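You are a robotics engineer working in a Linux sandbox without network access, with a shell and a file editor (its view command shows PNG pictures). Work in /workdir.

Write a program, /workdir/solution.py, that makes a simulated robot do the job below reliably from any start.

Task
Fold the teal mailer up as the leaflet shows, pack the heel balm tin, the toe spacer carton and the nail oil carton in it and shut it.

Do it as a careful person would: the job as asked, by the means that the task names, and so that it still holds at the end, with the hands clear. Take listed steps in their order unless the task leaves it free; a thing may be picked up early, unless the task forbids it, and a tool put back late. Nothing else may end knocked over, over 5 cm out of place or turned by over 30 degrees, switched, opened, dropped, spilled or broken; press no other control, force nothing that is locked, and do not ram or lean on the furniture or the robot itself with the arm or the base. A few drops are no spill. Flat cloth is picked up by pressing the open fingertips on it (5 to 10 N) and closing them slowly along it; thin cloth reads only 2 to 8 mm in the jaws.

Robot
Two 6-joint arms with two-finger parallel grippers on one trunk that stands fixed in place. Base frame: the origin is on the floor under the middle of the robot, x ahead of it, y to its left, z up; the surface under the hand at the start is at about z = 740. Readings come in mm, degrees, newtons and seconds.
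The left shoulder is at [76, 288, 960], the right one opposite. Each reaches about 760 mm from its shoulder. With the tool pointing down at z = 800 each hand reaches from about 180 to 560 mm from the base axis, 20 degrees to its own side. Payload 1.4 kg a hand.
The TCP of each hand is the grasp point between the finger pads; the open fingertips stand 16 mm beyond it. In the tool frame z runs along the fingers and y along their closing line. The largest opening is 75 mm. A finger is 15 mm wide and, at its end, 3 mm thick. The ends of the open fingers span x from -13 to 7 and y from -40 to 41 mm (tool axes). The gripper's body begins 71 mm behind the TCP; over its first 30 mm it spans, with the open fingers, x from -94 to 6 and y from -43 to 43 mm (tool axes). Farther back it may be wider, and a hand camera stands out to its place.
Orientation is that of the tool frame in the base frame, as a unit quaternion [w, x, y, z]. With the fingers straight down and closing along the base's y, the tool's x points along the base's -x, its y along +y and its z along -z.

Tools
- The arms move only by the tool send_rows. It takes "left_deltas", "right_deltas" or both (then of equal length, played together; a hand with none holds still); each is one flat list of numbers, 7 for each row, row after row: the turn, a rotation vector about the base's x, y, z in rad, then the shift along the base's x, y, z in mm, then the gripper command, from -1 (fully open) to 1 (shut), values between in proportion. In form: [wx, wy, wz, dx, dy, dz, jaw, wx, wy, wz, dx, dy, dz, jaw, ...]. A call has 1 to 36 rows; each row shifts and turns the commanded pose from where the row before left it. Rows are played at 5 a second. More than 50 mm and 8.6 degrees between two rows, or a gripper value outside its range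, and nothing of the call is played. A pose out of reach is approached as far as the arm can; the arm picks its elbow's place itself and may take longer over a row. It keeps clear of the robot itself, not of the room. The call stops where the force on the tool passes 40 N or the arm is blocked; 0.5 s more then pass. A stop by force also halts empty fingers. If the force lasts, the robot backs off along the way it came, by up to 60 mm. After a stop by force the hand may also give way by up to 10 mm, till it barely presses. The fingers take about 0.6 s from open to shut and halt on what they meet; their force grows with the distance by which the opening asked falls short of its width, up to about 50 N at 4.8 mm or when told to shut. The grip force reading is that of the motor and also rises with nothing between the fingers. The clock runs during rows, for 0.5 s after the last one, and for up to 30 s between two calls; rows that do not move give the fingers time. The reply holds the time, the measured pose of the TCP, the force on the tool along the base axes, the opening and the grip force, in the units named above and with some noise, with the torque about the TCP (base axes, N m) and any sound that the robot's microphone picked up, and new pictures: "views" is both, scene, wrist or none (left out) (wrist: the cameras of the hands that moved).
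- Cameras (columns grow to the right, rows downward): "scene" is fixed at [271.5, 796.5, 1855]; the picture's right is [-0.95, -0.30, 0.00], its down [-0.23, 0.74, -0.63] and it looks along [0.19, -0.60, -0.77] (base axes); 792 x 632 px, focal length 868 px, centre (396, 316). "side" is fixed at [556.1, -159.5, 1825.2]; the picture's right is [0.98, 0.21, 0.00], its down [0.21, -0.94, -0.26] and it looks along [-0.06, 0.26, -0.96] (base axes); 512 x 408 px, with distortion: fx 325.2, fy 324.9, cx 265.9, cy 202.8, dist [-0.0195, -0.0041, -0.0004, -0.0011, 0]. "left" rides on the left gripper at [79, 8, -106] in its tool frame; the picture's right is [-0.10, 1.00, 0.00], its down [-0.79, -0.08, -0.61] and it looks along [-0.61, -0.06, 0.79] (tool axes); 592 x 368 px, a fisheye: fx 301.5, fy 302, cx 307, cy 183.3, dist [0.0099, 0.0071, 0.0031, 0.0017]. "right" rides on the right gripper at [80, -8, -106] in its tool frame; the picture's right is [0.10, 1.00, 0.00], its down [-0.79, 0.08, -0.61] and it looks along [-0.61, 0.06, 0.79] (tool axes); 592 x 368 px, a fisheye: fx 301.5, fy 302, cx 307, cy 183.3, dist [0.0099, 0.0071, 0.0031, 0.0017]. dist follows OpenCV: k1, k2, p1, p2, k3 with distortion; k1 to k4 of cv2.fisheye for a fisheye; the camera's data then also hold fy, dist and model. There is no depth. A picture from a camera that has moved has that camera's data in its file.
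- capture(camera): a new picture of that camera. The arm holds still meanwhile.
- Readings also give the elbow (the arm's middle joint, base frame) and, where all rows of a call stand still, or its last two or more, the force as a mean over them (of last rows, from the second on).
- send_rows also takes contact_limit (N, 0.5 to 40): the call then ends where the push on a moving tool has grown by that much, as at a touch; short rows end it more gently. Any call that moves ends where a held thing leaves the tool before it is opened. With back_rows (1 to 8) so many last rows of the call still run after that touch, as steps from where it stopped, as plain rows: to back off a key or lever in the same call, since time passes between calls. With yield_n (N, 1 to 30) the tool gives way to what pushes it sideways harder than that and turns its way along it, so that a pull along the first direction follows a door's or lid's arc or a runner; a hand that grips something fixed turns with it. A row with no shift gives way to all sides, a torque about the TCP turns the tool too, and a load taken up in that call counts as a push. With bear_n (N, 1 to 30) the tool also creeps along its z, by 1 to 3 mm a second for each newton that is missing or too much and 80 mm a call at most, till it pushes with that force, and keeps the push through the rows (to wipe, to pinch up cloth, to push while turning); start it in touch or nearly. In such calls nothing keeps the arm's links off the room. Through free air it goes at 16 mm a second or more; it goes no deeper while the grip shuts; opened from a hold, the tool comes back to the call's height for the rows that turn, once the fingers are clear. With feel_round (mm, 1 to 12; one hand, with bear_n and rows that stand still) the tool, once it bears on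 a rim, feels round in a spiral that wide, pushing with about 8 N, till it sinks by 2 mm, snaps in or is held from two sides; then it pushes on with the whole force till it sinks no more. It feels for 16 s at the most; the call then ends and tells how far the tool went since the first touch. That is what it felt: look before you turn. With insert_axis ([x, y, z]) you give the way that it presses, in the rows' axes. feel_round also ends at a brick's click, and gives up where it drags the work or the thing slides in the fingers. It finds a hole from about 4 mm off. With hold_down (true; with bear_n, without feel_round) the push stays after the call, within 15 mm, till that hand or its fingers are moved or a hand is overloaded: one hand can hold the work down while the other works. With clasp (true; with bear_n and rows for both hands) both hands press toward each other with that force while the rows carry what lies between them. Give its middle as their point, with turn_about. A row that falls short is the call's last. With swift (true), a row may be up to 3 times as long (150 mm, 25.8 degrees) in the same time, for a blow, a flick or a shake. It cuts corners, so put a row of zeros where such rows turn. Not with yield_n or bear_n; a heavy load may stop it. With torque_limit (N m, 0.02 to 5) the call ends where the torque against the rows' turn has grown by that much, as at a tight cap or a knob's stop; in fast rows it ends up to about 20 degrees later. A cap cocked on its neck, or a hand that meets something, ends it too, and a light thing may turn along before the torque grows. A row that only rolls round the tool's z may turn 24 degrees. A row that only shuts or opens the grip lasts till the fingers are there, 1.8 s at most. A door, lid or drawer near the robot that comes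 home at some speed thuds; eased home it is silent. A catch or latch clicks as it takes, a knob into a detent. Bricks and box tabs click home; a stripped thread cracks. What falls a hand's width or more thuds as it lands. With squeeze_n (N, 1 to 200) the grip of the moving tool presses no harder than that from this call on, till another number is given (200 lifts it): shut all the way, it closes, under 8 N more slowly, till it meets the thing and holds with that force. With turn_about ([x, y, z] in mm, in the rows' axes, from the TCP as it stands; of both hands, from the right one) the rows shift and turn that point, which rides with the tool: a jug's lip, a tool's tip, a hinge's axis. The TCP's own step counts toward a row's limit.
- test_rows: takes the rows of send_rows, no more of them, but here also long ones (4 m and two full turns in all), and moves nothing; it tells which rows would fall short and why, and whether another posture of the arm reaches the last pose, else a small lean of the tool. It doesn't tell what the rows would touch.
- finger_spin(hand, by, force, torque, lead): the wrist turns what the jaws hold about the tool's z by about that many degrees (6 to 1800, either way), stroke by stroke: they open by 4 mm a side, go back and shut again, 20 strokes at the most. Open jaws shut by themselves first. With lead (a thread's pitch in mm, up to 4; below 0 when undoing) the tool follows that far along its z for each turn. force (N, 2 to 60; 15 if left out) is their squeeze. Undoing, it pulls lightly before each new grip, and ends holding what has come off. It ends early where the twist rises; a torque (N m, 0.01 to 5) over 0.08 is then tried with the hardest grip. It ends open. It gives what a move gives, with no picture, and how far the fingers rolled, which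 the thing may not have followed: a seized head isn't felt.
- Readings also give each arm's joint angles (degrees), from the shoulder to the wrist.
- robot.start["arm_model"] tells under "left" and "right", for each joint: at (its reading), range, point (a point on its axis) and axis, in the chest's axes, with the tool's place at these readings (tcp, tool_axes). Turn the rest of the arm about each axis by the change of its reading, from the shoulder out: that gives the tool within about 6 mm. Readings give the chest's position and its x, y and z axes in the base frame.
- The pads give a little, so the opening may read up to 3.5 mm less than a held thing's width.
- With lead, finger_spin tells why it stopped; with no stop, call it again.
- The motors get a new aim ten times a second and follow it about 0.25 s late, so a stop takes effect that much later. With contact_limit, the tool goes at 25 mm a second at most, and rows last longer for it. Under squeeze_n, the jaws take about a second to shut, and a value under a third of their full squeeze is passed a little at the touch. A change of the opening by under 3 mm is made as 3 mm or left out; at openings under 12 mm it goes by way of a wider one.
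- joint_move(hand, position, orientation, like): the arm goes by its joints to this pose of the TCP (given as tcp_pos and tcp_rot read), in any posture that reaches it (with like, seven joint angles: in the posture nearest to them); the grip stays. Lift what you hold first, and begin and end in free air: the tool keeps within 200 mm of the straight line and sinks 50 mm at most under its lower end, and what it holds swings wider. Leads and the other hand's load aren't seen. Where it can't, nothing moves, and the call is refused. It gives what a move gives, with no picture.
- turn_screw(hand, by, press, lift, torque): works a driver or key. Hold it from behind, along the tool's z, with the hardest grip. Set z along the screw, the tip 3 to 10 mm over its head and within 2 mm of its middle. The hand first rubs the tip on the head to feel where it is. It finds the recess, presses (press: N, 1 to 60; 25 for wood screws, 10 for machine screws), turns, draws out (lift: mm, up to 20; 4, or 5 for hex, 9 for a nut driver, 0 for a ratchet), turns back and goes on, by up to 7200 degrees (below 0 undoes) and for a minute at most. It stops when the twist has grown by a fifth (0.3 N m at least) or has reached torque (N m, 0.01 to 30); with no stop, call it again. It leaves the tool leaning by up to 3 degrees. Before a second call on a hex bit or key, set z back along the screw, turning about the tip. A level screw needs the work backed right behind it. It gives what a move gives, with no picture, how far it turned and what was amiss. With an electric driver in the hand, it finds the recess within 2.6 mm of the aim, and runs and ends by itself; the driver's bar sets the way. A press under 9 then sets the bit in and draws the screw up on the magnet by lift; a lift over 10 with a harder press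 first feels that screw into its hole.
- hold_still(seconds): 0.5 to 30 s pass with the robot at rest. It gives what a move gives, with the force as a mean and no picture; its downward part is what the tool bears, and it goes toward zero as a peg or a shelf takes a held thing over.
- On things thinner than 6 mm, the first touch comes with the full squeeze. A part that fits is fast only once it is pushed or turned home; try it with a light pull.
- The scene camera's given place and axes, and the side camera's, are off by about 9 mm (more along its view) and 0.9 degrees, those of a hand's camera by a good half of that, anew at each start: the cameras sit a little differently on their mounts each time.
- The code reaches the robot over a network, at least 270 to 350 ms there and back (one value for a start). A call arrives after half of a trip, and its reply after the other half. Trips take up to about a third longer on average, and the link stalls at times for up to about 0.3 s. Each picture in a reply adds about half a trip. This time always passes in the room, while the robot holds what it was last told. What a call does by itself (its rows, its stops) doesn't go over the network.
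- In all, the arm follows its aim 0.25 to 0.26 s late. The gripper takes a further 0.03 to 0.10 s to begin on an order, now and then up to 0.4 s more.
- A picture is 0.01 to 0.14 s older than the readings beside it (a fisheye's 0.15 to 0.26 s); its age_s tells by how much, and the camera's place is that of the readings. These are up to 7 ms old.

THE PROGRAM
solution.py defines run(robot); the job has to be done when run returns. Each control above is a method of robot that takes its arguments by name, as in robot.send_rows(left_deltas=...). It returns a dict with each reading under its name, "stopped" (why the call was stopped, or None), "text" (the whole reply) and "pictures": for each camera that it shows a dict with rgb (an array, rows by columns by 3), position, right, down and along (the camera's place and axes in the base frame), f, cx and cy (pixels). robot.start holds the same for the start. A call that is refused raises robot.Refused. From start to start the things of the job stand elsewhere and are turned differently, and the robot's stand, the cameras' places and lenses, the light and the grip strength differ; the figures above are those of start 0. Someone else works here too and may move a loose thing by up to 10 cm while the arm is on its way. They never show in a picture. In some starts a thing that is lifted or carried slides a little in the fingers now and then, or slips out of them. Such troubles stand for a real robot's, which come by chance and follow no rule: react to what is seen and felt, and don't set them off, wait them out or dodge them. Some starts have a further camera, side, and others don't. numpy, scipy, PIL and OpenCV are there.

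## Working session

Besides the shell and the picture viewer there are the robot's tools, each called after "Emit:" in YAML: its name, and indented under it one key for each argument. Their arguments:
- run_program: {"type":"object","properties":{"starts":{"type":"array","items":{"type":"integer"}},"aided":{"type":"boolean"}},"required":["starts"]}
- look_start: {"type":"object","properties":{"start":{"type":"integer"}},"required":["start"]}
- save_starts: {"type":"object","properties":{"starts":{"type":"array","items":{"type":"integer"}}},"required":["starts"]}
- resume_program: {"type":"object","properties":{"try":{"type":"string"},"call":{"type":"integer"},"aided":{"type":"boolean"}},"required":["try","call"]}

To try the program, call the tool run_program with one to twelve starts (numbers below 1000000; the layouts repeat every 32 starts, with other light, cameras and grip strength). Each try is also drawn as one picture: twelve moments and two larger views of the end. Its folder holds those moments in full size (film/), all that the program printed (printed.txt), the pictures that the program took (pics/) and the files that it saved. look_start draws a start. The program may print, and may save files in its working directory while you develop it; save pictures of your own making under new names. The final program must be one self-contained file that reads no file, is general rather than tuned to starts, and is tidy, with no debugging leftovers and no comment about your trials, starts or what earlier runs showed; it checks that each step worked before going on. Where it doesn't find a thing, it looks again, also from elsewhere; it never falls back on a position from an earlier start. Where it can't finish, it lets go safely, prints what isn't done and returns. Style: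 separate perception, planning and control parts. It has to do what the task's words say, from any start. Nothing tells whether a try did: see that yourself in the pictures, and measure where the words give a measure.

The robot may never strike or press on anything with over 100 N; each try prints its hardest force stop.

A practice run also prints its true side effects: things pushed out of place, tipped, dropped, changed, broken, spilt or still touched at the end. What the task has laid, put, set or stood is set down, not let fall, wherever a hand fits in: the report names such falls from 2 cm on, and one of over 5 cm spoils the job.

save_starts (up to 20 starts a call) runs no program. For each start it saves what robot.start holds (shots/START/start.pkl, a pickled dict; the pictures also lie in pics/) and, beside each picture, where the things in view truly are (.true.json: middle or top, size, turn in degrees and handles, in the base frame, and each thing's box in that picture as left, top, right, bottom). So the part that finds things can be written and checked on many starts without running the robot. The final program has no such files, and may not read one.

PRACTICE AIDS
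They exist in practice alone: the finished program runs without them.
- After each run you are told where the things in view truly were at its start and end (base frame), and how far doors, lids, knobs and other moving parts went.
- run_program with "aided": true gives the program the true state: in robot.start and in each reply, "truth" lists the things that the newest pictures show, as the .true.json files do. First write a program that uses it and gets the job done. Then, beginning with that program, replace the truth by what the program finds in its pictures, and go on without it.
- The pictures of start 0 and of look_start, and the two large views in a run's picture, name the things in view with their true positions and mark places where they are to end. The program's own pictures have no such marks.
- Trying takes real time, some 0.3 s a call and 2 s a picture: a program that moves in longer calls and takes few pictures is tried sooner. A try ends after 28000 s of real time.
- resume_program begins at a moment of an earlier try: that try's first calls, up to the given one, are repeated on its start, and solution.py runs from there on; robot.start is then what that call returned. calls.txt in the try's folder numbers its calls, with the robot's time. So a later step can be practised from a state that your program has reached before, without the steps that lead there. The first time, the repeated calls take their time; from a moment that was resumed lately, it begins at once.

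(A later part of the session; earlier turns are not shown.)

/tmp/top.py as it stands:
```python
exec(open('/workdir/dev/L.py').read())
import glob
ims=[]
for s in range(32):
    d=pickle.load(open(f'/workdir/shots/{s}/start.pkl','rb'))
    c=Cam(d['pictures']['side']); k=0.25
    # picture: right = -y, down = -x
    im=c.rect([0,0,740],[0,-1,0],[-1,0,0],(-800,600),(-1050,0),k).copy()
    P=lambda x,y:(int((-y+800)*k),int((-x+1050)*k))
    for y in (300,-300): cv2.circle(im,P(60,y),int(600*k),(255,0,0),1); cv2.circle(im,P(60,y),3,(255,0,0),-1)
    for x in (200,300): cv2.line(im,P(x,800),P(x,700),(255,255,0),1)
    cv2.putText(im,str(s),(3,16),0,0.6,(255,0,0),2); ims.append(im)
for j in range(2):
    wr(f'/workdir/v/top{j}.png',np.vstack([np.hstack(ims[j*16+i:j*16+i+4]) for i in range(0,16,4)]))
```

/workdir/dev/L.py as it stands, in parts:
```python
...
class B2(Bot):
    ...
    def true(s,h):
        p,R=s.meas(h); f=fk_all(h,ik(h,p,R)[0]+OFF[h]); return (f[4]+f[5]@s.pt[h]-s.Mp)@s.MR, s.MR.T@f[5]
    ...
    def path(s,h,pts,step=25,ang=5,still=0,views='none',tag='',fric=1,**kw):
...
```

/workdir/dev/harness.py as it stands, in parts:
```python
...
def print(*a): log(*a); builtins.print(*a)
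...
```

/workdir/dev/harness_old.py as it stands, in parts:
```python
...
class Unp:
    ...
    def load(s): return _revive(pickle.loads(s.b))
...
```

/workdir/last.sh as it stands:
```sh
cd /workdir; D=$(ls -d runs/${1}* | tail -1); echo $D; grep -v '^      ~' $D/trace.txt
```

```bash
cd /workdir && cat dev/harness.py dev/dry.py dev/calls.py dev/pic.py dev/sub.py; ls runs
```

```text
# ---- dev harness (appended to src) ----
import pickle, os, time, traceback, copy
np.set_printoptions(precision=1,suppress=True,linewidth=200)
TRUTH_NAME={'front':'front wall','back':'back wall','lid':'lid','tuck':'tuck'}
for _f in ('left','right'):
    TRUTH_NAME.update({f'{_f} front ear':f'{_f} front ear',f'{_f} back ear':f'{_f} back ear',f'{_f} outer':f'{_f} outer wall',f'{_f} top':f'{_f} wall top',f'{_f} inner':f'{_f} inner wall',f'{_f} wing':f'{_f} lid wing'})
SHORT={n:''.join(w[0] for w in n.split()).upper() if ' ' in n else n[:2] for n in INDEX}
def truth_of(things):
    T={}
    for t in things: T.setdefault(t['name'],t)
    ang={n:T['teal mailer '+k]['now'] for n,k in TRUTH_NAME.items() if 'teal mailer '+k in T and 'now' in T['teal mailer '+k]}
    for k in T:
        if k.startswith('teal mailer tuck'): ang['tuck']=T[k]['now']
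    place=None
    if 'teal mailer' in T:
        m=T['teal mailer']; A=[(0,0)];B=[m['centre'][:2]]
        for k,uv in (('front wall',(-61.5,0)),('back wall',(61.5,0)),('left outer wall',(0,103)),('right outer wall',(0,-103))):
            if 'teal mailer '+k in T: A.append(uv);B.append(T['teal mailer '+k]['pivot'][:2])
        A=np.array(A,float);B=np.array(B,float); yaw=m['yaw']+90.
        if len(A)>=4:
            a=A-A.mean(0);b=B-B.mean(0); y2=np.degrees(np.arctan2((a[:,0]*b[:,1]-a[:,1]*b[:,0]).sum(),(a*b).sum()))
            yaw=yaw+np.clip(wrap(y2-yaw),-.5,.5)
        c=B.mean(0)-rz(yaw)[:2,:2]@A.mean(0); place=vec(*c,wrap(yaw))
    return place,ang,T
DIG=0
def fmt(ang,all=False): return ' '.join(f'{SHORT[n]}={a:.{DIG}f}' for n,a in ang.items() if all or abs(a)>1.5)

import io, builtins
LOG=[]
def log(*a): LOG.append(' '.join(map(str,a)))
def print(*a): log(*a); builtins.print(*a)
def ints(v): return '['+' '.join(f'{x:.0f}' for x in v)+']'
class Recorder:
    def __init__(s,robot,first): s.robot=robot; s.start=robot.start; s.calls=first; s.log=[]; s.Refused=robot.Refused; s.truth=[]
    def __getattr__(s,name):
        f=getattr(s.robot,name)
        def g(*a,**k):
            r=f(*a,**k); s.calls+=1
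            s.log.append((s.calls,name,k,{x:y for x,y in r.items() if x!='pictures'},list(r.get('pictures',{}))))
            extra=[l for l in r.get('text','').split('\n') if not re.match(r'(time_s|left_|right_|chest|right joints|left joints)',l)]
            if any(extra) and name in('send_rows','hold_still'): log('   TEXT',s.calls,str(extra)[:230])
            if r.get('pictures'): s.truth=list(r.get('truth',[]))+s.truth
            return r
        return g
class DevHands(Hands):
    def note(s,hand,tag):
        T,o=frame_of(s.box.place)
        log(f'      ~{s.robot.calls} {tag} {hand[0]} at',ints(s.here(hand)[0]),'short',ints(s.shortfall(hand)@T),'w',s.reading[hand+'_width'])
    def move(s,hand,*ways,**k):
        snap=SNAP.get(CUR[0])
        if snap and SPLIT and len(ways)>1:
            for w in ways: s.move(hand,w,**k)
            return
        try: super().move(hand,*ways,**k)
        finally: s.note(hand,'move')
        if snap: s.photograph(*snap); s.compare('peek')
    def travel(s,hand,goal):
        try: super().travel(hand,goal)
        finally: s.note(hand,'travel')
    def photograph(s,*c): s.robot.truth=[]; return super().photograph(*c)
    def compare(s,tag,before=None):
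        place,ang,T=truth_of(s.robot.truth); b=s.box
        if place is None: return log(f'   [{s.robot.calls}] {tag}',ints(b.place),' '.join(f'{SHORT[n]}={b[n]:.0f}' for n in INDEX if before is None or abs(b[n]-before[INDEX[n]])>4))
        e=b.place-place; e[2]=wrap(e[2]); tilt=T['teal mailer'].get('tilt'); last=s.__dict__.setdefault('lastT',{})
        log(f'   [{s.robot.calls}] {tag}',ints(place),'err',ints(e),' '.join(f'{SHORT[n]}={a:.0f}({b[n]-a:+.0f})' for n,a in ang.items() if abs(a-last.get(n,0))>3 or abs(b[n]-a)>6),f'TILT {tilt}' if tilt else '')
        last.update({n:a for n,a in ang.items() if abs(a-last.get(n,0))>3})
    def observe(s,*hands):
        before=s.sight.mean[ANGLES].copy(); exp=s.box.place.copy(); pre=_dumps(({k:v for k,v in s.sight.__dict__.items() if k!='fit'},s.box,s.touched,{k:v for k,v in s.reading.items() if k not in('pictures','truth')}))
        seen=super().observe(*hands); LOOKS[s.robot.calls]=pre; d=s.box.place-exp
        s.compare('look '+''.join(h[0] for h in hands)+f' {s.sight.fit.agreement:.2f}'+('' if seen else ' UNSEEN')+(' moved'+ints(d) if np.abs(d).max()>6 else ''),before); return seen
    def item_err(s,item,tag):
        T=truth_of(s.robot.truth)[2].get(item.name)
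        log(f'   [{s.robot.calls}] {tag} {item.name[:4]}',ints(item.place),f'top {item.top:.0f} q {LASTQ[0]:.2f}',*(['true',ints(T['centre']),T['yaw'],'tilt',T.get('tilt')] if T else []))
    def look_at(s,item):
        try: super().look_at(item)
        finally: s.item_err(item,'look_at')
LASTQ=[0]; _find_thing=find_thing
def find_thing(*a,**k):
    r=_find_thing(*a,**k); LASTQ[0]=r[1]; return r
class Enough(Exception): pass
class DevJob(Job):
    def mark(s):
        m=s.m; MARKS[m.robot.calls]=_dumps(s)
    def steps(s):
        for name,done,advance in super().steps():
            def go(name=name,advance=advance):
                s.mark()
                if STOP and name.startswith(STOP): raise Enough()
                s.count[name]+=1
                if s.count[name]>MAXTRY: raise Enough()
                log(f'# {name} @{s.m.robot.calls} t={s.m.reading["time_s"]:.0f} real={time.time()-T0:.0f}'); advance()
            yield name,done,go
    def spot(s,item,*a,**k):
        r=super().spot(item,*a,**k); s.m.item_err(item,f'spot {r}'); return r
    def attempt(s,move,options,least):
        c,room=tune(s.m,move,options); r=Rehearsal(s.m); move(r,**c); M=r.margins(); i=M.min(0).argmin()
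        log(f' = {move.__name__} {COLS[i]}={room:.0f}@{M[:,i].argmin()}/{len(M)}{"" if room>=least else " REFUSED"}',' '.join(f'{k}={v:.0f}' if not isinstance(v,str) else v for k,v in c.items() if isinstance(v,(float,int,str,np.floating)))[:110],ints(c['route'][-1]) if len(c.get('route',())) else '')
        CUR[0]=move.__name__
        try:
            if room>=least: move(s.m,**c)
        finally: CUR[0]=None
        return room>=least
COLS=['Lik','Lbox','Ltab','Lblk','Ltrunk','Rik','Rbox','Rtab','Rblk','Rtrunk','arms']
MARKS={}; LOOKS={}; CUR=[None]; SNAP={}; SPLIT=False; STOP=None; MAXTRY=7; T0=time.time(); RESUME=None
def _dumps(o):
    import sys,types
    mod=sys.modules.setdefault('solmod',types.ModuleType('solmod'))
    for k,v in list(globals().items()):
        if isinstance(v,(type,types.FunctionType)) and getattr(v,'__module__',None) in (globals().get('__name__'),'solmod','builtins',None) and getattr(v,'__qualname__','')==k:
            v.__module__='solmod'; setattr(mod,k,v)
    return pickle.dumps(o)
DevHands.__getstate__=lambda s:{**{k:v for k,v in s.__dict__.items() if k not in('robot','pictures')},'reading':{k:v for k,v in s.reading.items() if k not in('pictures','truth')}}
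Sight.__getstate__=lambda s:{k:v for k,v in s.__dict__.items() if k!='fit'}
def run(robot):
    global T0; T0=time.time(); LOG.clear(); MARKS.clear(); LOOKS.clear()
    rec=Recorder(robot,RESUME[1] if RESUME else 0); job=None
    try:
        if RESUME:
            d=[x for x in os.listdir('/workdir/runs') if x.startswith(RESUME[0])][0]; _dumps(0)
            MARKS.update({k:v for k,v in pickle.load(open(f'/workdir/runs/{d}/marks.pkl','rb')).items() if k<=RESUME[1]})
            job=pickle.loads(MARKS[RESUME[1]]); job.m.robot=rec; job.count.clear(); job.m.observe(*SIDE)
            if 'prepare' in globals(): prepare(job)
        else:
            m=DevHands(rec,Sight()); m.first_look(); job=DevJob(m)
        print('UNDONE',job.work()[:1])
    except Enough: print('stopped')
    except Exception: print(traceback.format_exc()[-900:])
    finally:
        print('calls',rec.calls,'time',job and job.m.reading['time_s'],'real',round(time.time()-T0))
        for n,o in (('marks',MARKS),('looks',LOOKS),('log',rec.log)): pickle.dump(o,open(n+'.pkl','wb'))
        open('trace.txt','w').write('\n'.join(LOG)+'\n')
"""dry run with perfect sight: python3 dev/dry.py starts..."""
import os; os.environ['OPENBLAS_NUM_THREADS']='1'; os.environ['OMP_NUM_THREADS']='1'
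exec(open('/workdir/dev/top.py').read().split("if __name__")[0])
from scipy.spatial.transform import Rotation as Ro
cv2.setNumThreads(1)
class Fake:
    class Refused(Exception): pass
    def __init__(s,start): s.pose={}; s.start=start; s.t=0; s.n=0; s.pics=0; s.m=None
    def rep(s):
        r=dict(time_s=s.t,stopped=None,text='',pictures={})
        for h in SIDE:
            p,R=s.pose.get(h,s.m.commanded[h]); q=Ro.from_matrix(R).as_quat()
            r.update({h+'_tcp_pos':list(p),h+'_tcp_rot':[q[3],*q[:3]],h+'_force':[0,0,0],h+'_width':s.m.stance[h].opening})
        return r
    def send_rows(s,left_deltas=None,right_deltas=None,**k):
        for h,d in (('left',left_deltas),('right',right_deltas)):
            if d is not None:
                d=np.reshape(d,(-1,7)); assert 1<=len(d)<=36 and np.linalg.norm(d[:,:3],axis=1).max()<np.radians(8.6) and np.linalg.norm(d[:,3:6],axis=1).max()<50 and np.abs(d[:,6]).max()<=1; n=len(d)
                p,R=s.pose.get(h,s.m.commanded[h])
                for r in d: p=p+r[3:6]; R=Ro.from_rotvec(r[:3]).as_matrix()@R
                s.pose[h]=p,R
        s.t+=.2*n+.85; s.n+=1; return s.rep()
class DryHands(Hands):
    def check_grip(s,*a): pass
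    def until_clicks(s,c,a): return a[:1]
    def observe(s,*h): s.robot.pics+=1+len(h); return True
    def look_at(s,i): s.robot.pics+=1
    def move(s,hand,*w,**k):
        super().move(hand,*w,**k)
        if s.load: st=s.stance['right']; s.true[s.load.item.name]=vec(*st.at[:2],np.degrees(np.arctan2(st.R[0,1],-st.R[1,1]))-s.load.flip)
class DryJob(Job):
    def survey(s):
        n=s.n; s.stand_back(); s.board.place=board(n).place; s.m.true={i.name:vec(*layout(n)[i.name]['centre'][:2],layout(n)[i.name]['yaw']) for i in s.items}
        for i in s.items: s.spot(i)
        s.m.blocks=[s.board,*s.items]; s.floorplan=Floorplan(EDGE[n],max(np.vstack(s.box.outlines())[:,0].max()+25.,700.))
    def spot(s,i): i.place=s.m.true[i.name]; i.top=i.height+8.*(s.board.gap(frame_of(i.place)[1])==0); return True
    def attempt(s,move,options,least):
        t=time.time(); c,room=tune(s.m,move,options); y=why(s.m,move,c,1)
        if V or room<(LIM if room>=least else 99): print(f'  {s.n} {move.__name__} {y}{"" if room>=least else " REFUSED"} at',np.round(s.box.place).astype(int),*([show({k:v for k,v in c.items() if k!='item'}),f'{time.time()-t:.1f}s'] if V else []))
        if room>=least:
            move(s.m,**c); s.log.append(move.__name__)
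            if 'route' in c: s.boxes.append(s.box.folded({}))
        return room>=least
V=os.environ.get('V'); LIM=float(os.environ.get('LIM',-6))
def dry(n,setup=None):
    f=Fake(pickle.load(open(f'/workdir/shots/{n}/start.pkl','rb'))); m=f.m=DryHands(f,Sight()); m.box.place=vec(*start_place(n)); j=DryJob(m); j.n=n; j.log=[]; j.boxes=[]
    if setup: setup(j)
    t=time.time(); left=j.work(); print(n,'LEFT' if left else 'ok',left[:1],f'{time.time()-t:.0f}s robot {f.t:.0f}s calls {f.n} pics {f.pics}',*(np.round(b.place).astype(int) for b in j.boxes),flush=True); return j
if sys.argv[0].endswith('dry.py'):
    for n in sys.argv[1:]: dry(int(n))
import sys,pickle,glob,numpy as np
np.set_printoptions(precision=1,suppress=True,linewidth=200)
d=sorted(glob.glob(f'/workdir/runs/{sys.argv[1]}*'))[0]
for c,name,k,r,p in pickle.load(open(d+'/log.pkl','rb')):
    if int(sys.argv[2])<=c<=int(sys.argv[3]) and name!='capture':
        for h in('left','right'):
            if h+'_deltas' in k:
                D=np.reshape(k[h+'_deltas'],(-1,7)); print(c,h[0],len(D),'sum',D[:,3:6].sum(0),'jaw',round(D[-1,6],2),k.get('squeeze_n',''),'pos',r[h+'_tcp_pos'],'F',r[h+'_force'],'w',r[h+'_width'],r[h+'_grasp_force'])
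# pic.py RUN cols scale crop(x0,y0,x1,y1 or -) calls...
import sys; sys.path.insert(0,'/workdir/dev')
from runlib import *
log=load_log(sys.argv[1]); cols,sc=int(sys.argv[2]),float(sys.argv[3]); crop=None if sys.argv[4]=='-' else [int(x) for x in sys.argv[4].split(',')]
ims=[]
for c in sys.argv[5:]:
    e=next(e for e in log if e[0]>=int(c) and e[4])
    for cam,f in e[4].items():
        im=cv2.imread(f)
        if crop and cam=='scene': im=im[crop[1]:crop[3],crop[0]:crop[2]]
        k=sc if cam=='scene' or not crop else (crop[3]-crop[1])*sc/im.shape[0]
        im=cv2.resize(im,None,fx=k,fy=k,interpolation=cv2.INTER_AREA if k<1 else cv2.INTER_CUBIC); cv2.putText(im,str(e[0]),(3,14),0,.5,(0,0,255),1); ims.append(im)
rows=[ims[i:i+cols] for i in range(0,len(ims),cols)]
rows=[np.hstack([cv2.copyMakeBorder(i,0,max(j.shape[0] for j in r)-i.shape[0],0,2,0) for i in r]) for r in rows]
W=max(r.shape[1] for r in rows); cv2.imwrite('/workdir/v/a.png',np.vstack([cv2.copyMakeBorder(r,0,2,0,W-r.shape[1],0) for r in rows]))
def sub(f,a,b,n=1):
    f='/workdir/'+f; s=open(f).read(); assert s.count(a)>=1,(f,a); open(f,'w').write(s.replace(a,b) if n==0 else s.replace(a,b,n))
def between(f,a,b,new):
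    f='/workdir/'+f; s=open(f).read(); i=s.index(a); j=s.index(b,i) if b else len(s); open(f,'w').write(s[:i]+new+s[j:])
003_start0
004_start0
005_start0
006_start0
007_start0
008_start0
009_start0
010_start0
011_start0
012_start0
013_start0
014_start0
015_start0
016_start0
017_start0
018_start0
019_start0
020_start0
021_start0
022_start0
023_start0
024_start0
025_start0
026_start0
027_start0
028_start0
029_start0
030_start0
031_start0
032_start0
033_start0
034_start0
035_start0
036_start0
037_start0
038_start0
039_start0
040_start0
```

```bash
cd /workdir && sh last.sh 040 | grep -v 'stops so far' | head -130 | cut -c1-220; ls runs/040_start0 runs/039_start0
```

```text
runs/040_start0
# find the things @0 t=0 real=5
   [5] look lr 0.97 [357 34 14] err [4 -7 -1]  
   [5] spot True toe  [526 -301 138] top 25 q 0.40 true [524 -285 756] 137.0 tilt 0
   [5] spot True nail [479 -348 142] top 26 q 0.35 true [473 -340 757] 142.0 tilt 0
   [5] spot True heel [583 -243 -4] top 25 q 0.41 true [579 -226 756] 132.0 tilt 0
   [8] look lr 0.97 [357 34 14] err [4 -7 -1]  
# fold up the front wall @8 t=10 real=26
 = pry_up Ltrunk=7@3/13 lean=6 along=-63 left camera=1 
   [11] look l 0.98 [357 34 14] err [3 -7 -1]  
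   [19] look lr 0.97 [355 34 13] err [3 -7 -0]  
# fold up the front wall @19 t=42 real=74
 = pry_up Ltrunk=4@3/13 REFUSED lean=6 along=-62 left camera=1 
 = drag_blank Rik=11@0/15 u=30 v=0 lean=0 camera=180 left [385 60 28]
   [22] look l 0.95 [355 34 13] err [3 -6 -1] fr=6(-0) 
   [29] look lr 0.96 moved[-22 -15 -16] [359 51 13] err [4 -6 -1]  
# fold up the front wall @29 t=64 real=110
 = pry_up Ltrunk=7@3/13 lean=5 along=-65 left camera=1 
   [32] look l 0.98 [359 51 13] err [3 -6 -1]  
   [40] look lr 0.97 [358 51 13] err [4 -6 -1]  
# fold up the front wall @40 t=92 real=159
 = carry Ltrunk=10@0/25 lean=11 along=-34 tilt=5 left camera=1 [420 120 100]
   [43] look l 0.97 [358 51 13] err [3 -6 -1] fr=20(+0) 
   [53] look lr 0.94 moved[-4 25 3] [411 152 104] err [5 -7 -1]  
# fold up the front wall @53 t=123 real=229
 = set_front_wall Rik=11@0/25 lean=9 along=45 tilt=20 left camera=1 angle=150 
   [56] look l 0.96 [411 152 104] err [5 -7 -1] fr=48(+0) 
   [65] look lr 0.97 [409 156 104] err [5 -6 -1] fr=76(+0) 
# fold up the back wall @65 t=153 real=294
 = pin_for_lid Rbox=5@3/6 u=-14 v=34 lean_u=-18 lean_v=8 camera=83 
   [68] look r 0.94 [409 156 104] err [4 -8 -1] LFE=-5(+3) RFE=-5(+2) 
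 = lift_lid Rbox=7@0/21 lean=-12 azimuth=183 push=8 
   [72] look l 0.93 [409 156 104] err [5 -7 -1]  
   [79] look lr 0.95 [409 156 104] err [4 -7 -1] ba=17(+0) 
# fold up the back wall @79 t=187 real=357
 = raise_back_wall Rbox=-7@16/27 lean=2 along=44 
   [82] look l 0.89 [409 156 104] err [4 -8 -1]  
   [90] look lr 0.95 [409 156 104] err [3 -8 -1] ba=45(+1) 
# fold up the back wall @90 t=211 real=408
 = set_back_wall Lbox=10@9/30 lean=10 along=51 stop_lean_u=-48 stop_lean_v=12 stop_camera=76 angle=160 
   [95] look r 0.96 [409 156 104] err [3 -7 -1]  
   [99] look l 0.91 [408 158 103] err [4 -7 -1]  
   [112] look lr 0.86 moved[8 -20 4] [416 138 107] err [4 -8 -1] ba=84(+0) LBE=-11(+9) RBE=-11(+10) 
# fold in the left ears @112 t=255 real=483
 = carry Rik=11@0/25 lean=10 along=0 tilt=13 left camera=1 [380 70 0]
   [115] look l 0.88 [416 138 107] err [5 -9 -1] RBE=-11(+9) 
   [125] look lr 0.90 [383 77 2] err [2 -9 -1]  
# fold in the left ears @125 t=286 real=565
 = hold Lik=12@0/13 lean=30 along=-63 tilt=11 right camera=-1 
   [128] look r 0.86 [383 77 2] err [1 -9 -1] fr=70(+1) ba=69(-1) RBE=-11(+6) 
 = fold_front_ear Lbox=15@11/18 first_u=-9 first_v=50 first_camera=95 last_u=-1 last_v=44 last_camera=128 side=1 angle=159 
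   [135] look l 0.93 [382 78 1] err [3 -8 -1] fr=85(+1) 
 = fold_back_ear Lik=14@0/18 first_u=5 first_v=53 first_camera=181 last_u=-25 last_v=26 last_camera=268 side=1 angle=159 
   [140] look l 0.91 [382 78 1] err [2 -8 -1]  
   [146] look lr 0.90 [382 78 1] err [3 -9 -1] ba=66(-0) LFE=87(-3) LBE=81(-2) 
# fold in the right ears @146 t=337 real=697
 = hold Rik=12@0/13 lean=30 along=63 tilt=11 left camera=1 
   [152] look l 0.95 [383 78 1] err [3 -9 -1] fr=76(+1) 
 = fold_front_ear Lbox=13@0/18 first_u=-9 first_v=50 first_camera=95 last_u=-1 last_v=44 last_camera=128 side=-1 angle=159 
   [159] look r 0.92 [387 80 1] err [3 -8 -1] fr=85(-1) 
 = fold_back_ear Rblk=13@2/18 first_u=10 first_v=56 first_camera=175 last_u=-25 last_v=22 last_camera=252 side=-1 angle=159 
   [164] look r 0.91 [388 81 2] err [3 -10 -1]  
   [171] look lr 0.95 [388 80 2] err [4 -9 -1] ba=62(-0) RFE=90(+0) RBE=85(+1) 
# lock the right side wall @171 t=402 real=840
 = stand_back_wall Rbox=-3@3/8 lean_u=11 lean_v=65 camera=188 side=-1 
   [175] look r 0.94 [388 80 2] err [3 -10 -1]  
 = raise_side_wall Lbox=4@1/21 lean=30 along=-9 side=-1 
   [181] look r 0.88 [388 80 1] err [3 -12 -1] fr=92(-0) ba=84(+0) 
   [190] look lr 0.94 [391 81 2] err [3 -11 -1]  
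# lock the right side wall @190 t=440 real=942
 = roll_side_wall Rbox=13@15/22 lean=34 along=-8 first_lean=29 side=-1 
   [193] look r 0.89 [391 81 2] err [3 -11 -1] RO=39(+0) 
lock the right side wall: the tabs do not click home
letting go: the right arm was stopped: stopped in row 1 (right hand): the force on the tool passed its limit at 165 N (the readings are from after the stop); the commanded pose is now the measured one
   [221] look lr 0.13 UNSEEN [318 -261 12] err [76 331 -11] fr=88(+4) RBE=90(-7) RO=90(+0) RT=60(+30) RI=115(-25) TILT 23
   [227] look lr 0.05 UNSEEN [302 -149 12] err [92 219 -12] RBE=90(-7) RT=60(+30) RI=115(-25) TILT 34
letting go: the mailer is not seen
   [234] look lr 0.10 UNSEEN [322 -254 10] err [72 324 -10] RBE=90(-7) RT=60(+30) RI=115(-25) TILT 23
   [239] look lr 0.04 UNSEEN [306 -148 12] err [88 218 -12] RBE=90(-7) RT=60(+30) RI=115(-25) TILT 33
letting go: the mailer is not seen
# lock the right side wall @239 t=573 real=1342
 = hold Rik=12@0/13 lean=30 along=63 tilt=11 left camera=1 
   [243] look l 0.30 UNSEEN [324 -255 10] err [70 325 -10] RBE=90(-7) RT=60(+30) RI=115(-25) TILT 23
lock the right side wall: the mailer is not seen
   [248] look lr 0.10 UNSEEN [324 -255 10] err [70 325 -10] RBE=90(-7) RT=60(+30) RI=115(-25) TILT 23
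   [253] look lr 0.08 UNSEEN [307 -148 12] err [86 218 -12] RBE=90(-7) RT=60(+30) RI=115(-25) TILT 34
letting go: the mailer is not seen
   [260] look lr 0.13 UNSEEN [325 -254 10] err [69 324 -10] RBE=90(-7) RT=60(+30) RI=115(-25) TILT 24
   [265] look lr 0.15 UNSEEN [305 -148 14] err [89 218 -13] RBE=90(-7) RT=60(+30) RI=115(-25) TILT 34
letting go: the mailer is not seen
   [272] look lr 0.10 UNSEEN [326 -254 10] err [68 324 -10] fr=85(+6) RBE=90(-7) RT=60(+30) RI=115(-25) TILT 24
   [277] look lr 0.15 UNSEEN [306 -150 12] err [88 220 -12] fr=85(+7) RBE=90(-7) RT=60(+30) RI=115(-25) TILT 34
letting go: the mailer is not seen
# lock the right side wall @277 t=701 real=1688
 = hold Rik=12@0/13 lean=30 along=63 tilt=11 left camera=1 
   [281] look l 0.32 UNSEEN [326 -254 10] err [68 324 -10] fr=85(+7) RBE=90(-7) RT=60(+30) RI=115(-25) TILT 24
lock the right side wall: the mailer is not seen
   [287] look lr 0.10 UNSEEN [326 -254 10] err [68 324 -10] fr=85(+7) RBE=90(-7) RT=60(+30) RI=115(-25) TILT 24
   [292] look lr 0.17 UNSEEN [308 -149 12] err [86 219 -12] fr=84(+7) RBE=90(-7) RT=60(+30) RI=115(-25) TILT 35
letting go: the mailer is not seen
   [299] look lr 0.12 UNSEEN [324 -254 10] err [70 324 -10] fr=84(+8) RBE=90(-7) RT=60(+30) RI=115(-25) TILT 25
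   [304] look lr 0.15 UNSEEN [306 -149 12] err [88 219 -12] fr=84(+8) RBE=90(-7) RT=60(+30) RI=115(-25) TILT 35
letting go: the mailer is not seen
   [311] look lr 0.12 UNSEEN [326 -254 10] err [68 324 -10] fr=84(+8) RBE=90(-7) RT=60(+30) RI=115(-25) TILT 25
   [316] look lr 0.12 UNSEEN [307 -146 14] err [87 216 -13] fr=83(+9) RBE=90(-7) RT=60(+30) RI=115(-25) TILT 35
letting go: the mailer is not seen
# lock the right side wall @316 t=829 real=2031
 = hold Rik=12@0/13 lean=30 along=63 tilt=11 left camera=1 
   [320] look l 0.29 UNSEEN [328 -254 10] err [66 324 -10] fr=83(+9) RBE=90(-7) RT=60(+30) RI=115(-25) TILT 25
lock the right side wall: the mailer is not seen
   [325] look lr 0.12 UNSEEN [328 -254 10] err [66 324 -10] fr=83(+9) RBE=90(-7) RT=60(+30) RI=115(-25) TILT 25
   [330] look lr 0.14 UNSEEN [307 -150 12] err [86 220 -12] fr=83(+9) RBE=90(-7) RT=60(+30) RI=115(-25) TILT 36
letting go: the mailer is not seen
   [337] look lr 0.12 UNSEEN [326 -253 10] err [68 323 -10] fr=82(+9) RBE=90(-7) RT=60(+30) RI=115(-25) TILT 25
   [342] look lr 0.14 UNSEEN [307 -148 12] err [87 218 -12] fr=82(+9) RBE=90(-7) RT=60(+30) RI=115(-25) TILT 36
letting go: the mailer is not seen
   [349] look lr 0.13 UNSEEN [326 -255 10] err [68 325 -10] fr=82(+9) RBE=90(-7) RT=60(+30) RI=115(-25) TILT 25
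   [354] look lr 0.14 UNSEEN [306 -151 12] err [87 221 -12] fr=82(+9) RBE=90(-7) RT=60(+30) RI=115(-25) TILT 36
letting go: the mailer is not seen
# lock the right side wall @354 t=952 real=2333
 = hold Rik=12@0/13 lean=30 along=63 tilt=11 left camera=1 
   [358] look l 0.29 UNSEEN [326 -255 10] err [68 325 -10] fr=82(+9) RBE=90(-7) RT=60(+30) RI=115(-25) TILT 25
lock the right side wall: the mailer is not seen
   [363] look lr 0.12 UNSEEN [326 -255 10] err [68 325 -10] fr=82(+9) RBE=90(-7) RT=60(+30) RI=115(-25) TILT 25
   [368] look lr 0.12 UNSEEN [306 -150 14] err [88 220 -13] fr=82(+9) RBE=90(-7) RT=60(+30) RI=115(-25) TILT 36
letting go: the mailer is not seen
   [375] look lr 0.13 UNSEEN [327 -255 10] err [67 325 -10] fr=82(+9) RBE=90(-7) RT=60(+30) RI=115(-25) TILT 25
   [380] look lr 0.15 UNSEEN [307 -148 12] err [87 218 -12] fr=82(+9) RBE=90(-7) RT=60(+30) RI=115(-25) TILT 36
letting go: the mailer is not seen
   [387] look lr 0.12 UNSEEN [327 -253 10] err [67 323 -10] fr=82(+9) RBE=90(-7) RT=60(+30) RI=115(-25) TILT 25
runs/039_start0:
calls.txt
film.png
log.pkl
marks.pkl
printed.txt
solution.py

runs/040_start0:
calls.txt
film
film.png
log.pkl
looks.pkl
marks.pkl
pics
printed.txt
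solution.py
trace.txt
```

View /workdir/start0/pics/000_scene.png

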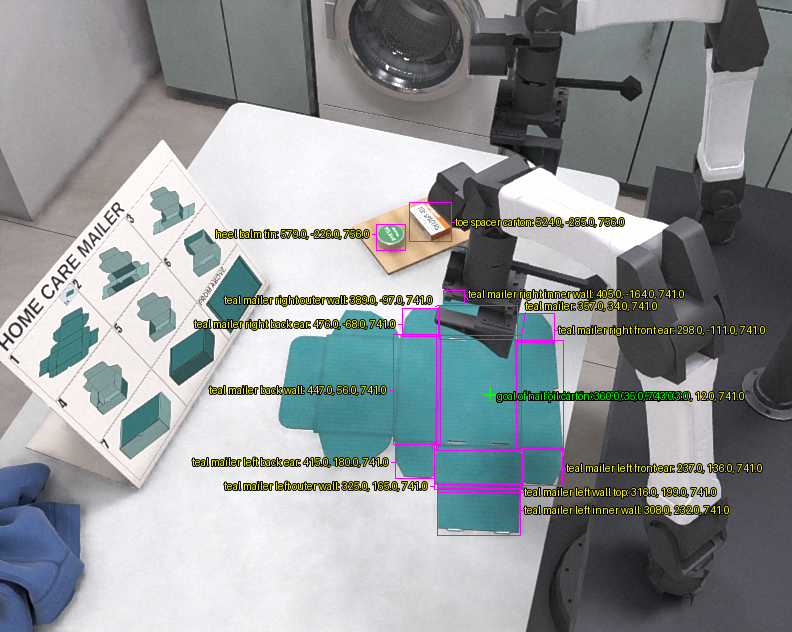

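```bash
cd /workdir && for r in 031 032 033 036; do echo == $r; cut -c1-190 runs/${r}_start0/printed.txt | tail -42; done
```

```text
== 031
== stand_back_wall from call 183 room 5 (0.7s) {'lean_u': 12, 'lean_v': 62, 'camera': 179, 'side': -1}
184 travel r at [  95.9 -123.    65.1] short [-0.4 -0.6  2. ] F [-8.6  0.4  2.4] w 0.0
   [186] look: place [378.6  74.8   2.5] was [378.6  75.    2.6] fr=85 ba=78 LFE=-7 RBE=89 tilt 0
187 move r at [ 61.3 -88.   47.9] short [ 4.  -0.8  4. ] F [ 5.3 -0.5 -0.4] w 0.0
     [188] true [378.2  74.4   2.2] fr=85 ba=92 LFE=-7 RFE=89 RBE=89 tilt 0 | plan RO=0 RT=-0 RI=0
189 move r at [  95.9 -123.    65.1] short [0.7 1.3 0.6] F [-9.1 -0.   1.8] w 0.0
     [190] true [378.2  74.    2.1] fr=85 ba=91 LFE=-7 RBE=89 tilt 0 | plan RO=0 RT=-0 RI=0
Traceback (most recent call last):
  File "solution.py", line 1221, in dev_run
    try: script(m)
         ~~~~~~^^^
  File "solution.py", line 1251, in script
    set_hold(m,'left',92.)
    ~~~~~~~~^^^^^^^^^^^^^^
  File "solution.py", line 1006, in set_hold
    m.move(hand, clamped(name, fork, radius, angle))
                 ~~~~~~~^^^^^^^^^^^^^^^^^^^^^^^^^^^
  File "solution.py", line 750, in clamped
    return Way(fork.on_panel(angle, radius), fork.axes(90. - angle), fork.outer(0.),
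               ^^^^^^^^^^^^^
AttributeError: 'dict' object has no attribute 'on_panel'

calls 190 time 257.3
== 032
191 move l at [-60.6  63.   28.6] short [-0.  -1.3 -3. ] F [-3.9  3.   9.6] w 2.4
     [192] true [378.2  74.4   2.2] fr=92 ba=91 LFE=-7 LBE=-26 RBE=89 tilt 0 | plan RO=0 RT=-0 RI=0
== roll_side_wall from call 192 room 4 (1.8s) {'lean': 42, 'along': 8, 'first_lean': 39, 'side': -1}
   [194] look: place [378.4  74.4   2.4] was [378.6  74.8   2.5] fr=92 ba=91 LFE=-7 LBE=-26 RBE=89 tilt 0
195 travel r at [   7.9 -262.    47. ] short [ 6.8 -2.9 -1.2] F [ 1.6  0.  -1.6] w 0.0
196 move l at [-60.3  69.6  35.6] short [-3.  -1.4 -3.7] F [ 1.9 -0.7  2.9] w 2.4
     [198] true [382.4  77.4   3.1] fr=91 ba=91 LFE=-10 LBE=-26 LO=7 LT=2 tilt 10 | plan RO=0 RT=-0 RI=0
199 move r at [   7.9 -212.    12. ] short [ 1.8 -2.8  2. ] F [ 0.7 -2.2  2.7] w 0.0
     [201] true [382.4  77.6   3.1] fr=91 ba=91 LFE=-10 LBE=-26 LO=7 LT=2 RFE=89 RBE=89 tilt 10 | plan RO=20 RT=-0 RI=0
202 move r at [   7.9 -200.7   56.3] short [-0.2 -4.7 -2.7] F [ 1.3 -0.6 -5.1] w 0.0
     [204] true [382.6  77.6   3.1] fr=91 ba=91 LFE=-10 LBE=-26 LO=7 LT=2 RFE=89 RBE=89 RO=11 RT=6 RI=5 tilt 10 | plan RO=28 RT=2 RI=2
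205 move l at [-60.3  63.4  28.6] short [-2.3 -1.6 -2.9] F [-1.3  4.5  7.9] w 2.4
     [207] true [382.8  76.8   3.3] fr=91 ba=91 LFE=-7 RFE=89 RBE=89 RO=27 RT=9 RI=8 tilt 0 | plan RO=28 RT=2 RI=2
208 move r at [   7.9 -100.4  113.2] short [ 0.7 -5.6 -1.9] F [-0.4 -1.6 -1.3] w 0.0
     [210] true [382.8  76.9   3.4] fr=91 LFE=-7 RFE=89 RBE=89 RO=87 RT=7 RI=6 tilt 0 | plan RO=88 RT=5 RI=5
211 move r at [  7.9 -50.   65.7] short [ 3.4 -0.5  9. ] F [-1.2 -2.3  2.5] w 64.2
     [213] true [382.8  76.8   3.3] fr=91 ba=91 LFE=-7 RFE=90 RBE=90 RO=89 RT=96 RI=11 tilt 0 | plan RO=91 RT=48 RI=48
214 move r at [  7.9 -86.8  19.3] short [ -0.4 -11.5  -4. ] F [-3.7 -4.5  6. ] w 21.8
     [216] true [383.   77.    3.5] fr=91 ba=91 LFE=-7 RFE=90 RBE=90 RO=90 RT=90 RI=72 tilt 0 | plan RO=90 RT=85 RI=85
217 move r at [  7.9 -99.8  18. ] short [-4.5 -7.4 -5.3] F [-1.2  2.   7.8] w 8.6
     [219] true [384.4  77.8   4.2] fr=91 ba=91 LFE=-7 RFE=90 RBE=90 RO=90 RT=70 RI=110 tilt 0 | plan RO=90 RT=90 RI=90
220 move r at [  7.9 -99.8  18. ] short [ 1.3 -0.3  2.9] F [0.6 2.  0.6] w 25.5
     [222] true [384.4  77.2   4.2] fr=91 ba=91 LFE=-7 RFE=90 RBE=90 RO=90 RT=69 RI=109 tilt 0 | plan RO=90 RT=90 RI=90
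223 move r at [-42.4 -99.8  73.7] short [-0.3 -2.  -1.3] F [ 2.   2.8 -0.7] w 25.5
     [225] true [384.   77.    3.9] fr=91 ba=91 LFE=-7 RFE=90 RBE=90 RO=90 RT=69 RI=109 tilt 0 | plan RO=90 RT=90 RI=90
calls 225 time 292.7
== 033
223 move r at [ -4.1 -99.8  36. ] short [-0.4 -2.1  0.4] F [ 3.2  2.  -1.3] w 25.5
     [224] true [384.   77.    3.9] fr=91.1 ba=90.7 LFE=-6.9 RFE=89.6 RBE=89.6 RO=89.9 RT=69.3 RI=109.3 tilt 0 | plan RO=90.0 RT=90.0 RI=90.0
squeeze 4
225 move r at [ -4.1 -99.8  36. ] short [ 1.3 -6.1  0.7] F [ 1.5 -0.7  0.5] w 10.1
     [226] true [383.6  76.    3.6] fr=91.2 ba=90.7 LFE=-6.9 RFE=89.6 RBE=89.6 RO=89.9 RT=69.3 RI=109.4 tilt 0 | plan RO=90.0 RT=90.0 RI=90.0
227 move r at [ -4.1 -99.8  36. ] short [ 7.3 -5.7 12.4] F [1.  1.3 6.1] w 10.3
     [228] true [383.6  76.    3.6] fr=91.1 ba=90.7 LFE=-6.9 RFE=89.6 RBE=89.6 RO=89.9 RT=69.3 RI=109.3 tilt 0 | plan RO=90.0 RT=90.0 RI=90.0
229 move r at [ -4.1 -99.8  36. ] short [ 4.6 -1.5  4.7] F [ 0.   0.3 -1.3] w 26.4
     [230] true [382.4  73.    3. ] fr=91.1 ba=90.7 LFE=-6.9 RFE=89.6 RBE=89.6 RO=89.9 RT=69.4 RI=109.2 tilt 0 | plan RO=90.0 RT=90.0 RI=90.0
squeeze 10
231 move r at [ -4.1 -99.8  36. ] short [ 3.9 -3.3  3.3] F [ 0.4 -0.1  0.3] w 9.2
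     [232] true [382.6  73.    3. ] fr=91.1 ba=90.7 LFE=-6.9 RFE=90.0 RBE=90.0 RO=90.4 RT=68.7 RI=111.3 tilt 0 | plan RO=90.0 RT=90.0 RI=90.0
   TEXT 233 ['heard: click, click']
233 move r at [ -4.1 -99.8  36. ] short [ 6.9 -3.3  5. ] F [-1.5 -0.7 12.1] w 9.2
     [234] true [382.2  73.    2.8] fr=91.1 ba=90.7 LFE=-6.9 RFE=90.0 RBE=90.0 RO=90.4 RT=79.6 RI=100.7 tilt 0 | plan RO=90.0 RT=90.0 RI=90.0
235 move r at [ -4.1 -99.8  36. ] short [3.9 0.1 3.9] F [ 0.6 -0.2 -2.2] w 26.4
     [236] true [382.4  73.    3. ] fr=91.1 ba=90.7 LFE=-6.9 RFE=89.6 RBE=89.6 RO=89.7 RT=79.4 RI=99.8 tilt 0 | plan RO=90.0 RT=90.0 RI=90.0
calls 236 time 313.3
== 036
== roll_side_wall from call 254 room 5 (0.0s) {'lean': 34, 'along': -8, 'first_lean': 29, 'side': 1}
   [256] look: place [386.  79.   4.] was [386.   78.9   4.5] LFE=87 LBE=84 RFE=90 RBE=90 RO=90 RT=79 RI=101 tilt 0
257 travel l at [ -8. 262.  47.] short [-2.5 -1.9  0.7] F [ 1.2  0.5 -1.5] w 0.0
258 move r at [ -14.6 -107.5   19.5] short [ -8.7  -7.1 -12.5] F [-0.5  1.1  1. ] w 8.8
     [259] true [389.2  78.4   4.5] fr=88 ba=91 RFE=90 RBE=90 RO=90 RT=79 RI=101 tilt 9 | plan RO=90 RT=79 RI=101
260 move l at [ -8. 212.  12.] short [-0.3  1.9  0.9] F [ 1.6  1.6 -3.6] w 0.0
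     [261] true [389.2  78.2   4.5] fr=88 ba=91 RFE=90 RBE=90 RO=90 RT=79 RI=102 tilt 9 | plan RO=90 RT=79 RI=101
262 move l at [ -8.  200.7  56.3] short [-1.6  2.9 -2.2] F [ 1.9  2.2 -2.6] w 0.0
     [263] true [389.6  78.    4.4] fr=88 ba=91 LO=8 LT=4 LI=4 RFE=90 RBE=90 RO=90 RT=79 RI=102 tilt 10 | plan RO=90 RT=79 RI=101
264 move r at [ -14.6 -103.7   20. ] short [ -8.4 -10.8 -10.8] F [-4.2 -2.9 11.6] w 8.8
     [265] true [391.6  81.1   4.1] fr=88 LFE=87 LO=25 LT=9 LI=8 RFE=90 RBE=90 RO=90 RT=79 RI=101 tilt 1 | plan RO=90 RT=79 RI=101
266 move l at [ -8.  100.4 113.2] short [ 1.3  4.  -3. ] F [ 0.6  1.9 -3.5] w 0.0
     [267] true [392.1  81.2   4.4] fr=88 LFE=89 LO=87 LT=7 LI=6 RFE=90 RBE=90 RO=90 RT=79 RI=101 tilt 0 | plan RO=90 RT=79 RI=101
268 move l at [-8.  50.  65.7] short [ 3.3 -1.2  5.1] F [-2.2  1.1  2.2] w 64.2
     [269] true [392.  81.   4.] LFE=89 LBE=89 LO=88 LT=84 LI=12 RFE=90 RBE=90 RO=90 RT=79 RI=101 tilt 0 | plan RO=90 RT=79 RI=101
270 move l at [-8.  75.3 24.2] short [1.1 1.9 2. ] F [-3.   2.7  3.4] w 31.5
     [271] true [392.3  80.9   4.2] fr=88 LFE=90 LBE=90 LO=89 LT=98 LI=53 RFE=90 RBE=90 RO=90 RT=79 RI=101 tilt 0 | plan RO=90 RT=79 RI=101
   TEXT 272 ['stopped in row 1 (left hand): the held thing left the tool; the commanded pose is now the measured one']
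273 move l at [-8. 84. 13.] short [-1.   2.7 -1.6] F [-3.4  2.6  7.3] w 22.2
     [274] true [393.3  80.1   4.1] fr=88 LFE=90 LBE=90 LO=89 LT=89 LI=75 RFE=90 RBE=90 RO=90 RT=79 RI=101 tilt 0 | plan RO=90 RT=79 RI=101
275 move l at [-8.  99.8 13. ] short [-2.6  2.6 -1. ] F [-1.5  2.8  3.5] w 8.6
     [276] true [394.3  79.    3.6] fr=88 LFE=90 LBE=90 LO=90 LT=73 LI=108 RFE=90 RBE=90 RO=90 RT=79 RI=101 tilt 0 | plan RO=90 RT=79 RI=101
277 move l at [-8.  99.8 35. ] short [0.3 2.8 0.7] F [ 0.8 -0.4 -1.5] w 20.5
     [278] true [394.3  79.    3.6] fr=88 LFE=90 LBE=90 LO=90 LT=77 LI=102 RFE=90 RBE=90 RO=90 RT=79 RI=101 tilt 0 | plan RO=90 RT=79 RI=101
279 move l at [-8.  99.8 35. ] short [-0.4  2.5 -0.3] F [ 0.7 -0.   0.2] w 9.2
     [280] true [394.3  79.    4. ] LFE=90 LBE=90 LO=90 LT=78 LI=102 RFE=90 RBE=90 RO=90 RT=79 RI=101 tilt 0 | plan RO=90 RT=79 RI=101
   TEXT 281 ['heard: click, click']
281 move l at [-8.  99.8 23. ] short [-1.7  1.2  1.4] F [-0.9  0.2 15.1] w 9.2
     [282] true [394.3  78.    3.6] fr=89 LFE=90 LBE=90 LO=90 LT=83 LI=98 RFE=90 RBE=90 RO=90 RT=79 RI=102 tilt 0 | plan RO=90 RT=79 RI=101
283 move l at [-8.  99.8 23. ] short [-3.1  1.7  2.8] F [-2.1 -0.2  9.1] w 8.6
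     [284] true [394.3  78.    3.6] fr=89 LFE=90 LBE=90 LO=90 LT=83 LI=98 RFE=90 RBE=90 RO=90 RT=79 RI=102 tilt 0 | plan RO=90 RT=79 RI=101
   [294] look: place [400.5  85.1   4.4] was [386.  79.   4.] fr=89 ba=90 LFE=90 LBE=90 LO=90 LT=82 LI=97 tilt 0
calls 294 time 411.5
```

```bash
cd /workdir && python3 dev/calls.py 040 172 216 | cut -c1-200; python3 - <<'E'
import json
t=json.load(open('/workdir/shots/0/pics/000_scene.true.json')) if __import__('os').path.exists('/workdir/shots/0/pics/000_scene.true.json') else None
print(t if not t else [x for x in (t if isinstance(t,list) else t.get('things',t)) if 'inner' in x['name'] or 'top' in x['name'] or x['name']=='teal mailer'])
E
```

```text
172 r 14 sum [ 177.1  303.8 -226.7] jaw 1.0  pos [508.0, -57.1, 809.2] F [-5.2, -0.2, 1.1] w 0.0 35.0
173 r 3 sum [0. 0. 0.] jaw 1.0  pos [508.0, -57.1, 809.2] F [-4.4, -0.3, 1.3] w 0.0 34.9
176 r 9 sum [-57.8  36.9  -3.3] jaw 1.0  pos [458.8, -24.8, 798.5] F [5.0, -1.4, -2.7] w 0.0 35.1
177 r 3 sum [ 59.9 -42.5   7.1] jaw 1.0  pos [512.0, -61.1, 811.7] F [-8.3, 1.2, 2.1] w 0.0 34.9
178 l 2 sum [11.4 -0.3 -1.4] jaw 1.0  pos [328.7, 137.8, 788.3] F [-3.6, 2.2, 10.8] w 2.4 49.7
179 r 9 sum [-130.3 -139.1   -5.8] jaw 1.0  pos [378.2, -198.2, 801.2] F [1.9, -0.5, -1.4] w 0.0 35.0
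182 l 4 sum [10.2  1.2 21.5] jaw 1.0  pos [331.2, 146.7, 794.8] F [0.9, -0.9, 3.0] w 2.4 50.1
183 r 4 sum [ -5.3  49.9 -37.5] jaw 1.0  pos [376.6, -150.8, 771.1] F [-0.9, -0.9, 4.1] w 0.0 34.4
184 r 4 sum [ 2.1 14.6 54.6] jaw 1.0  pos [377.6, -138.4, 819.1] F [2.3, -0.8, -3.7] w 0.0 35.0
185 l 4 sum [-11.4  -1.7 -22. ] jaw 1.0  pos [330.5, 137.4, 788.0] F [-3.4, 5.5, 11.9] w 2.4 49.7
186 r 19 sum [  5.7 -31.1  24.4] jaw 1.0  pos [380.1, -167.0, 841.9] F [0.4, 1.8, -2.9] w 0.0 34.9
187 r 12 sum [ -54.2 -193.2  187.6] jaw 1.0  pos [329.8, -357.3, 1032.9] F [-0.4, 0.6, -0.8] w 0.0 35.3
191 r 14 sum [  47.4  198.6 -204.9] jaw 1.0  pos [379.8, -164.5, 831.3] F [0.0, -0.5, 1.7] w 0.0 35.3
194 r 11 sum [  3.7 140.3  55. ] jaw 1.0  pos [376.7, -27.7, 876.8] F [-0.1, -1.6, -2.2] w 0.0 35.2
195 r 7 sum [-10.2   9.8 -85.1] jaw -0.71  pos [377.5, 1.0, 815.7] F [-2.0, -2.5, 3.3] w 63.8 0.4
196 r 6 sum [  3.9   0.6 -29.1] jaw 0.17  pos [379.7, -3.8, 781.0] F [0.1, 0.7, 1.7] w 31.5 0.3
197 r 1 sum [ -1.3  -9.2 -14. ] jaw 0.39  pos [380.2, -9.7, 770.5] F [-0.5, -0.6, 2.4] w 21.1 0.6
198 r 7 sum [3.5 3.6 6. ] jaw 1.0 200.0 pos [379.0, -13.5, 768.7] F [-2.6, -2.4, 2.8] w 8.4 50.3
199 r 5 sum [ 7.7  6.5 38.1] jaw 0.47  pos [379.9, -11.1, 791.4] F [0.9, 1.7, -3.2] w 19.8 1.0
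200 r 7 sum [0. 0. 0.] jaw 1.0 11.0 pos [380.1, -14.5, 791.3] F [1.9, 1.0, 0.3] w 8.6 29.3
201 r 8 sum [-44.9 -35.9 -71.5] jaw 1.0  pos [378.2, -14.9, 785.6] F [-4.8, -3.2, 24.6] w 8.6 29.3
202 r 9 sum [44.9 35.9 71.5] jaw 0.47  pos [381.2, -10.8, 792.3] F [1.1, 0.8, -3.4] w 19.8 0.9
203 r 7 sum [0. 0. 0.] jaw 1.0 14.0 pos [381.2, -14.4, 792.5] F [2.3, 1.1, 0.9] w 8.6 30.6
204 r 9 sum [-53.3 -42.5 -79.7] jaw 1.0  pos [378.7, -14.8, 785.1] F [-5.4, -3.2, 27.1] w 8.6 29.7
205 r 10 sum [53.3 42.5 79.7] jaw 0.47  pos [381.6, -11.0, 792.2] F [2.0, 2.0, -2.1] w 19.8 0.7
206 r 7 sum [0. 0. 0.] jaw 1.0 9.0 pos [381.5, -14.6, 792.1] F [-0.7, 0.6, -0.1] w 8.8 12.4
207 r 8 sum [-39.4 -31.6 -65.9] jaw 1.0  pos [380.4, -14.7, 777.7] F [-1.4, -1.2, 13.6] w 9.2 9.7
208 r 9 sum [39.4 31.6 65.9] jaw 0.47  pos [381.1, -11.4, 794.0] F [0.6, -0.1, 0.3] w 20.2 0.8
209 r 7 sum [0. 0. 0.] jaw 1.0 16.0 pos [380.7, -14.9, 793.5] F [0.0, 0.9, -0.2] w 8.4 28.1
210 r 10 sum [-59.  -47.  -84.9] jaw 1.0  pos [377.2, -16.6, 783.1] F [-5.9, -3.7, 28.4] w 8.6 27.9
211 l 4 sum [ 0. -0.  0.] jaw 0.3  pos [321.9, 142.5, 774.6] F [-0.2, -0.6, 1.2] w 26.0 0.0
212 l 5 sum [ 4.2 24.5 68.7] jaw 0.3  pos [320.5, 170.2, 833.6] F [-0.3, 0.3, -2.2] w 26.0 0.0
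213 r 4 sum [-0. -0. -0.] jaw 0.13  pos [370.4, -18.4, 762.8] F [0.7, 0.6, 0.9] w 14.7 0.7
214 l 5 sum [ 5.2 22.4 69.7] jaw 0.31  pos [322.9, 194.7, 898.0] F [-0.5, -0.5, -2.0] w 26.0 0.1
215 r 5 sum [-28.    1.1  65.2] jaw 0.61  pos [334.2, -24.8, 814.8] F [2.7, 3.2, -1.5] w 14.7 1.2
216 l 13 sum [ -8.6 178.5 125. ] jaw 0.31  pos [316.0, 369.8, 1027.4] F [-1.1, -1.4, -2.2] w 26.0 0.0
[{'name': 'teal mailer', 'centre': [357.0, 34.0, 741.0], 'size': [206.0, 123.0, 3.0], 'yaw': -76.0, 'tilt': 0, 'foot_top_z': [740.0, 743.0], 'box': [436, 335, 521, 450]}, {'name': 'teal mailer left wall top', 'centre': [316.0, 199.0, 741.0], 'moves': 'turns', 'axis': [0.97, 0.24, 0.0], 'pivot': [317.0, 196.0, 741.0], 'now': 0.0, 'shut_open': [90.0, 0.0], 'box': [437, 484, 520, 492]}, {'name': 'teal mailer left inner wall', 'centre': [308.0, 232.0, 741.0], 'handles': [[303.0, 255.0, 741.0]], 'moves': 'turns', 'axis': [0.97, 0.24, 0.0], 'pivot': [315.0, 202.0, 741.0], 'now': 0.0, 'shut_open': [90.0, 0.0], 'box': [437, 488, 520, 535]}, {'name': 'teal mailer right inner wall', 'centre': [405.0, -164.0, 741.0], 'handles': [[411.0, -187.0, 741.0]], 'moves': 'turns', 'axis': [-0.97, -0.24, 0.0], 'pivot': [398.0, -134.0, 741.0], 'now': 0.0, 'shut_open': [90.0, 0.0], 'box': [443, 290, 464, 303]}]
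```

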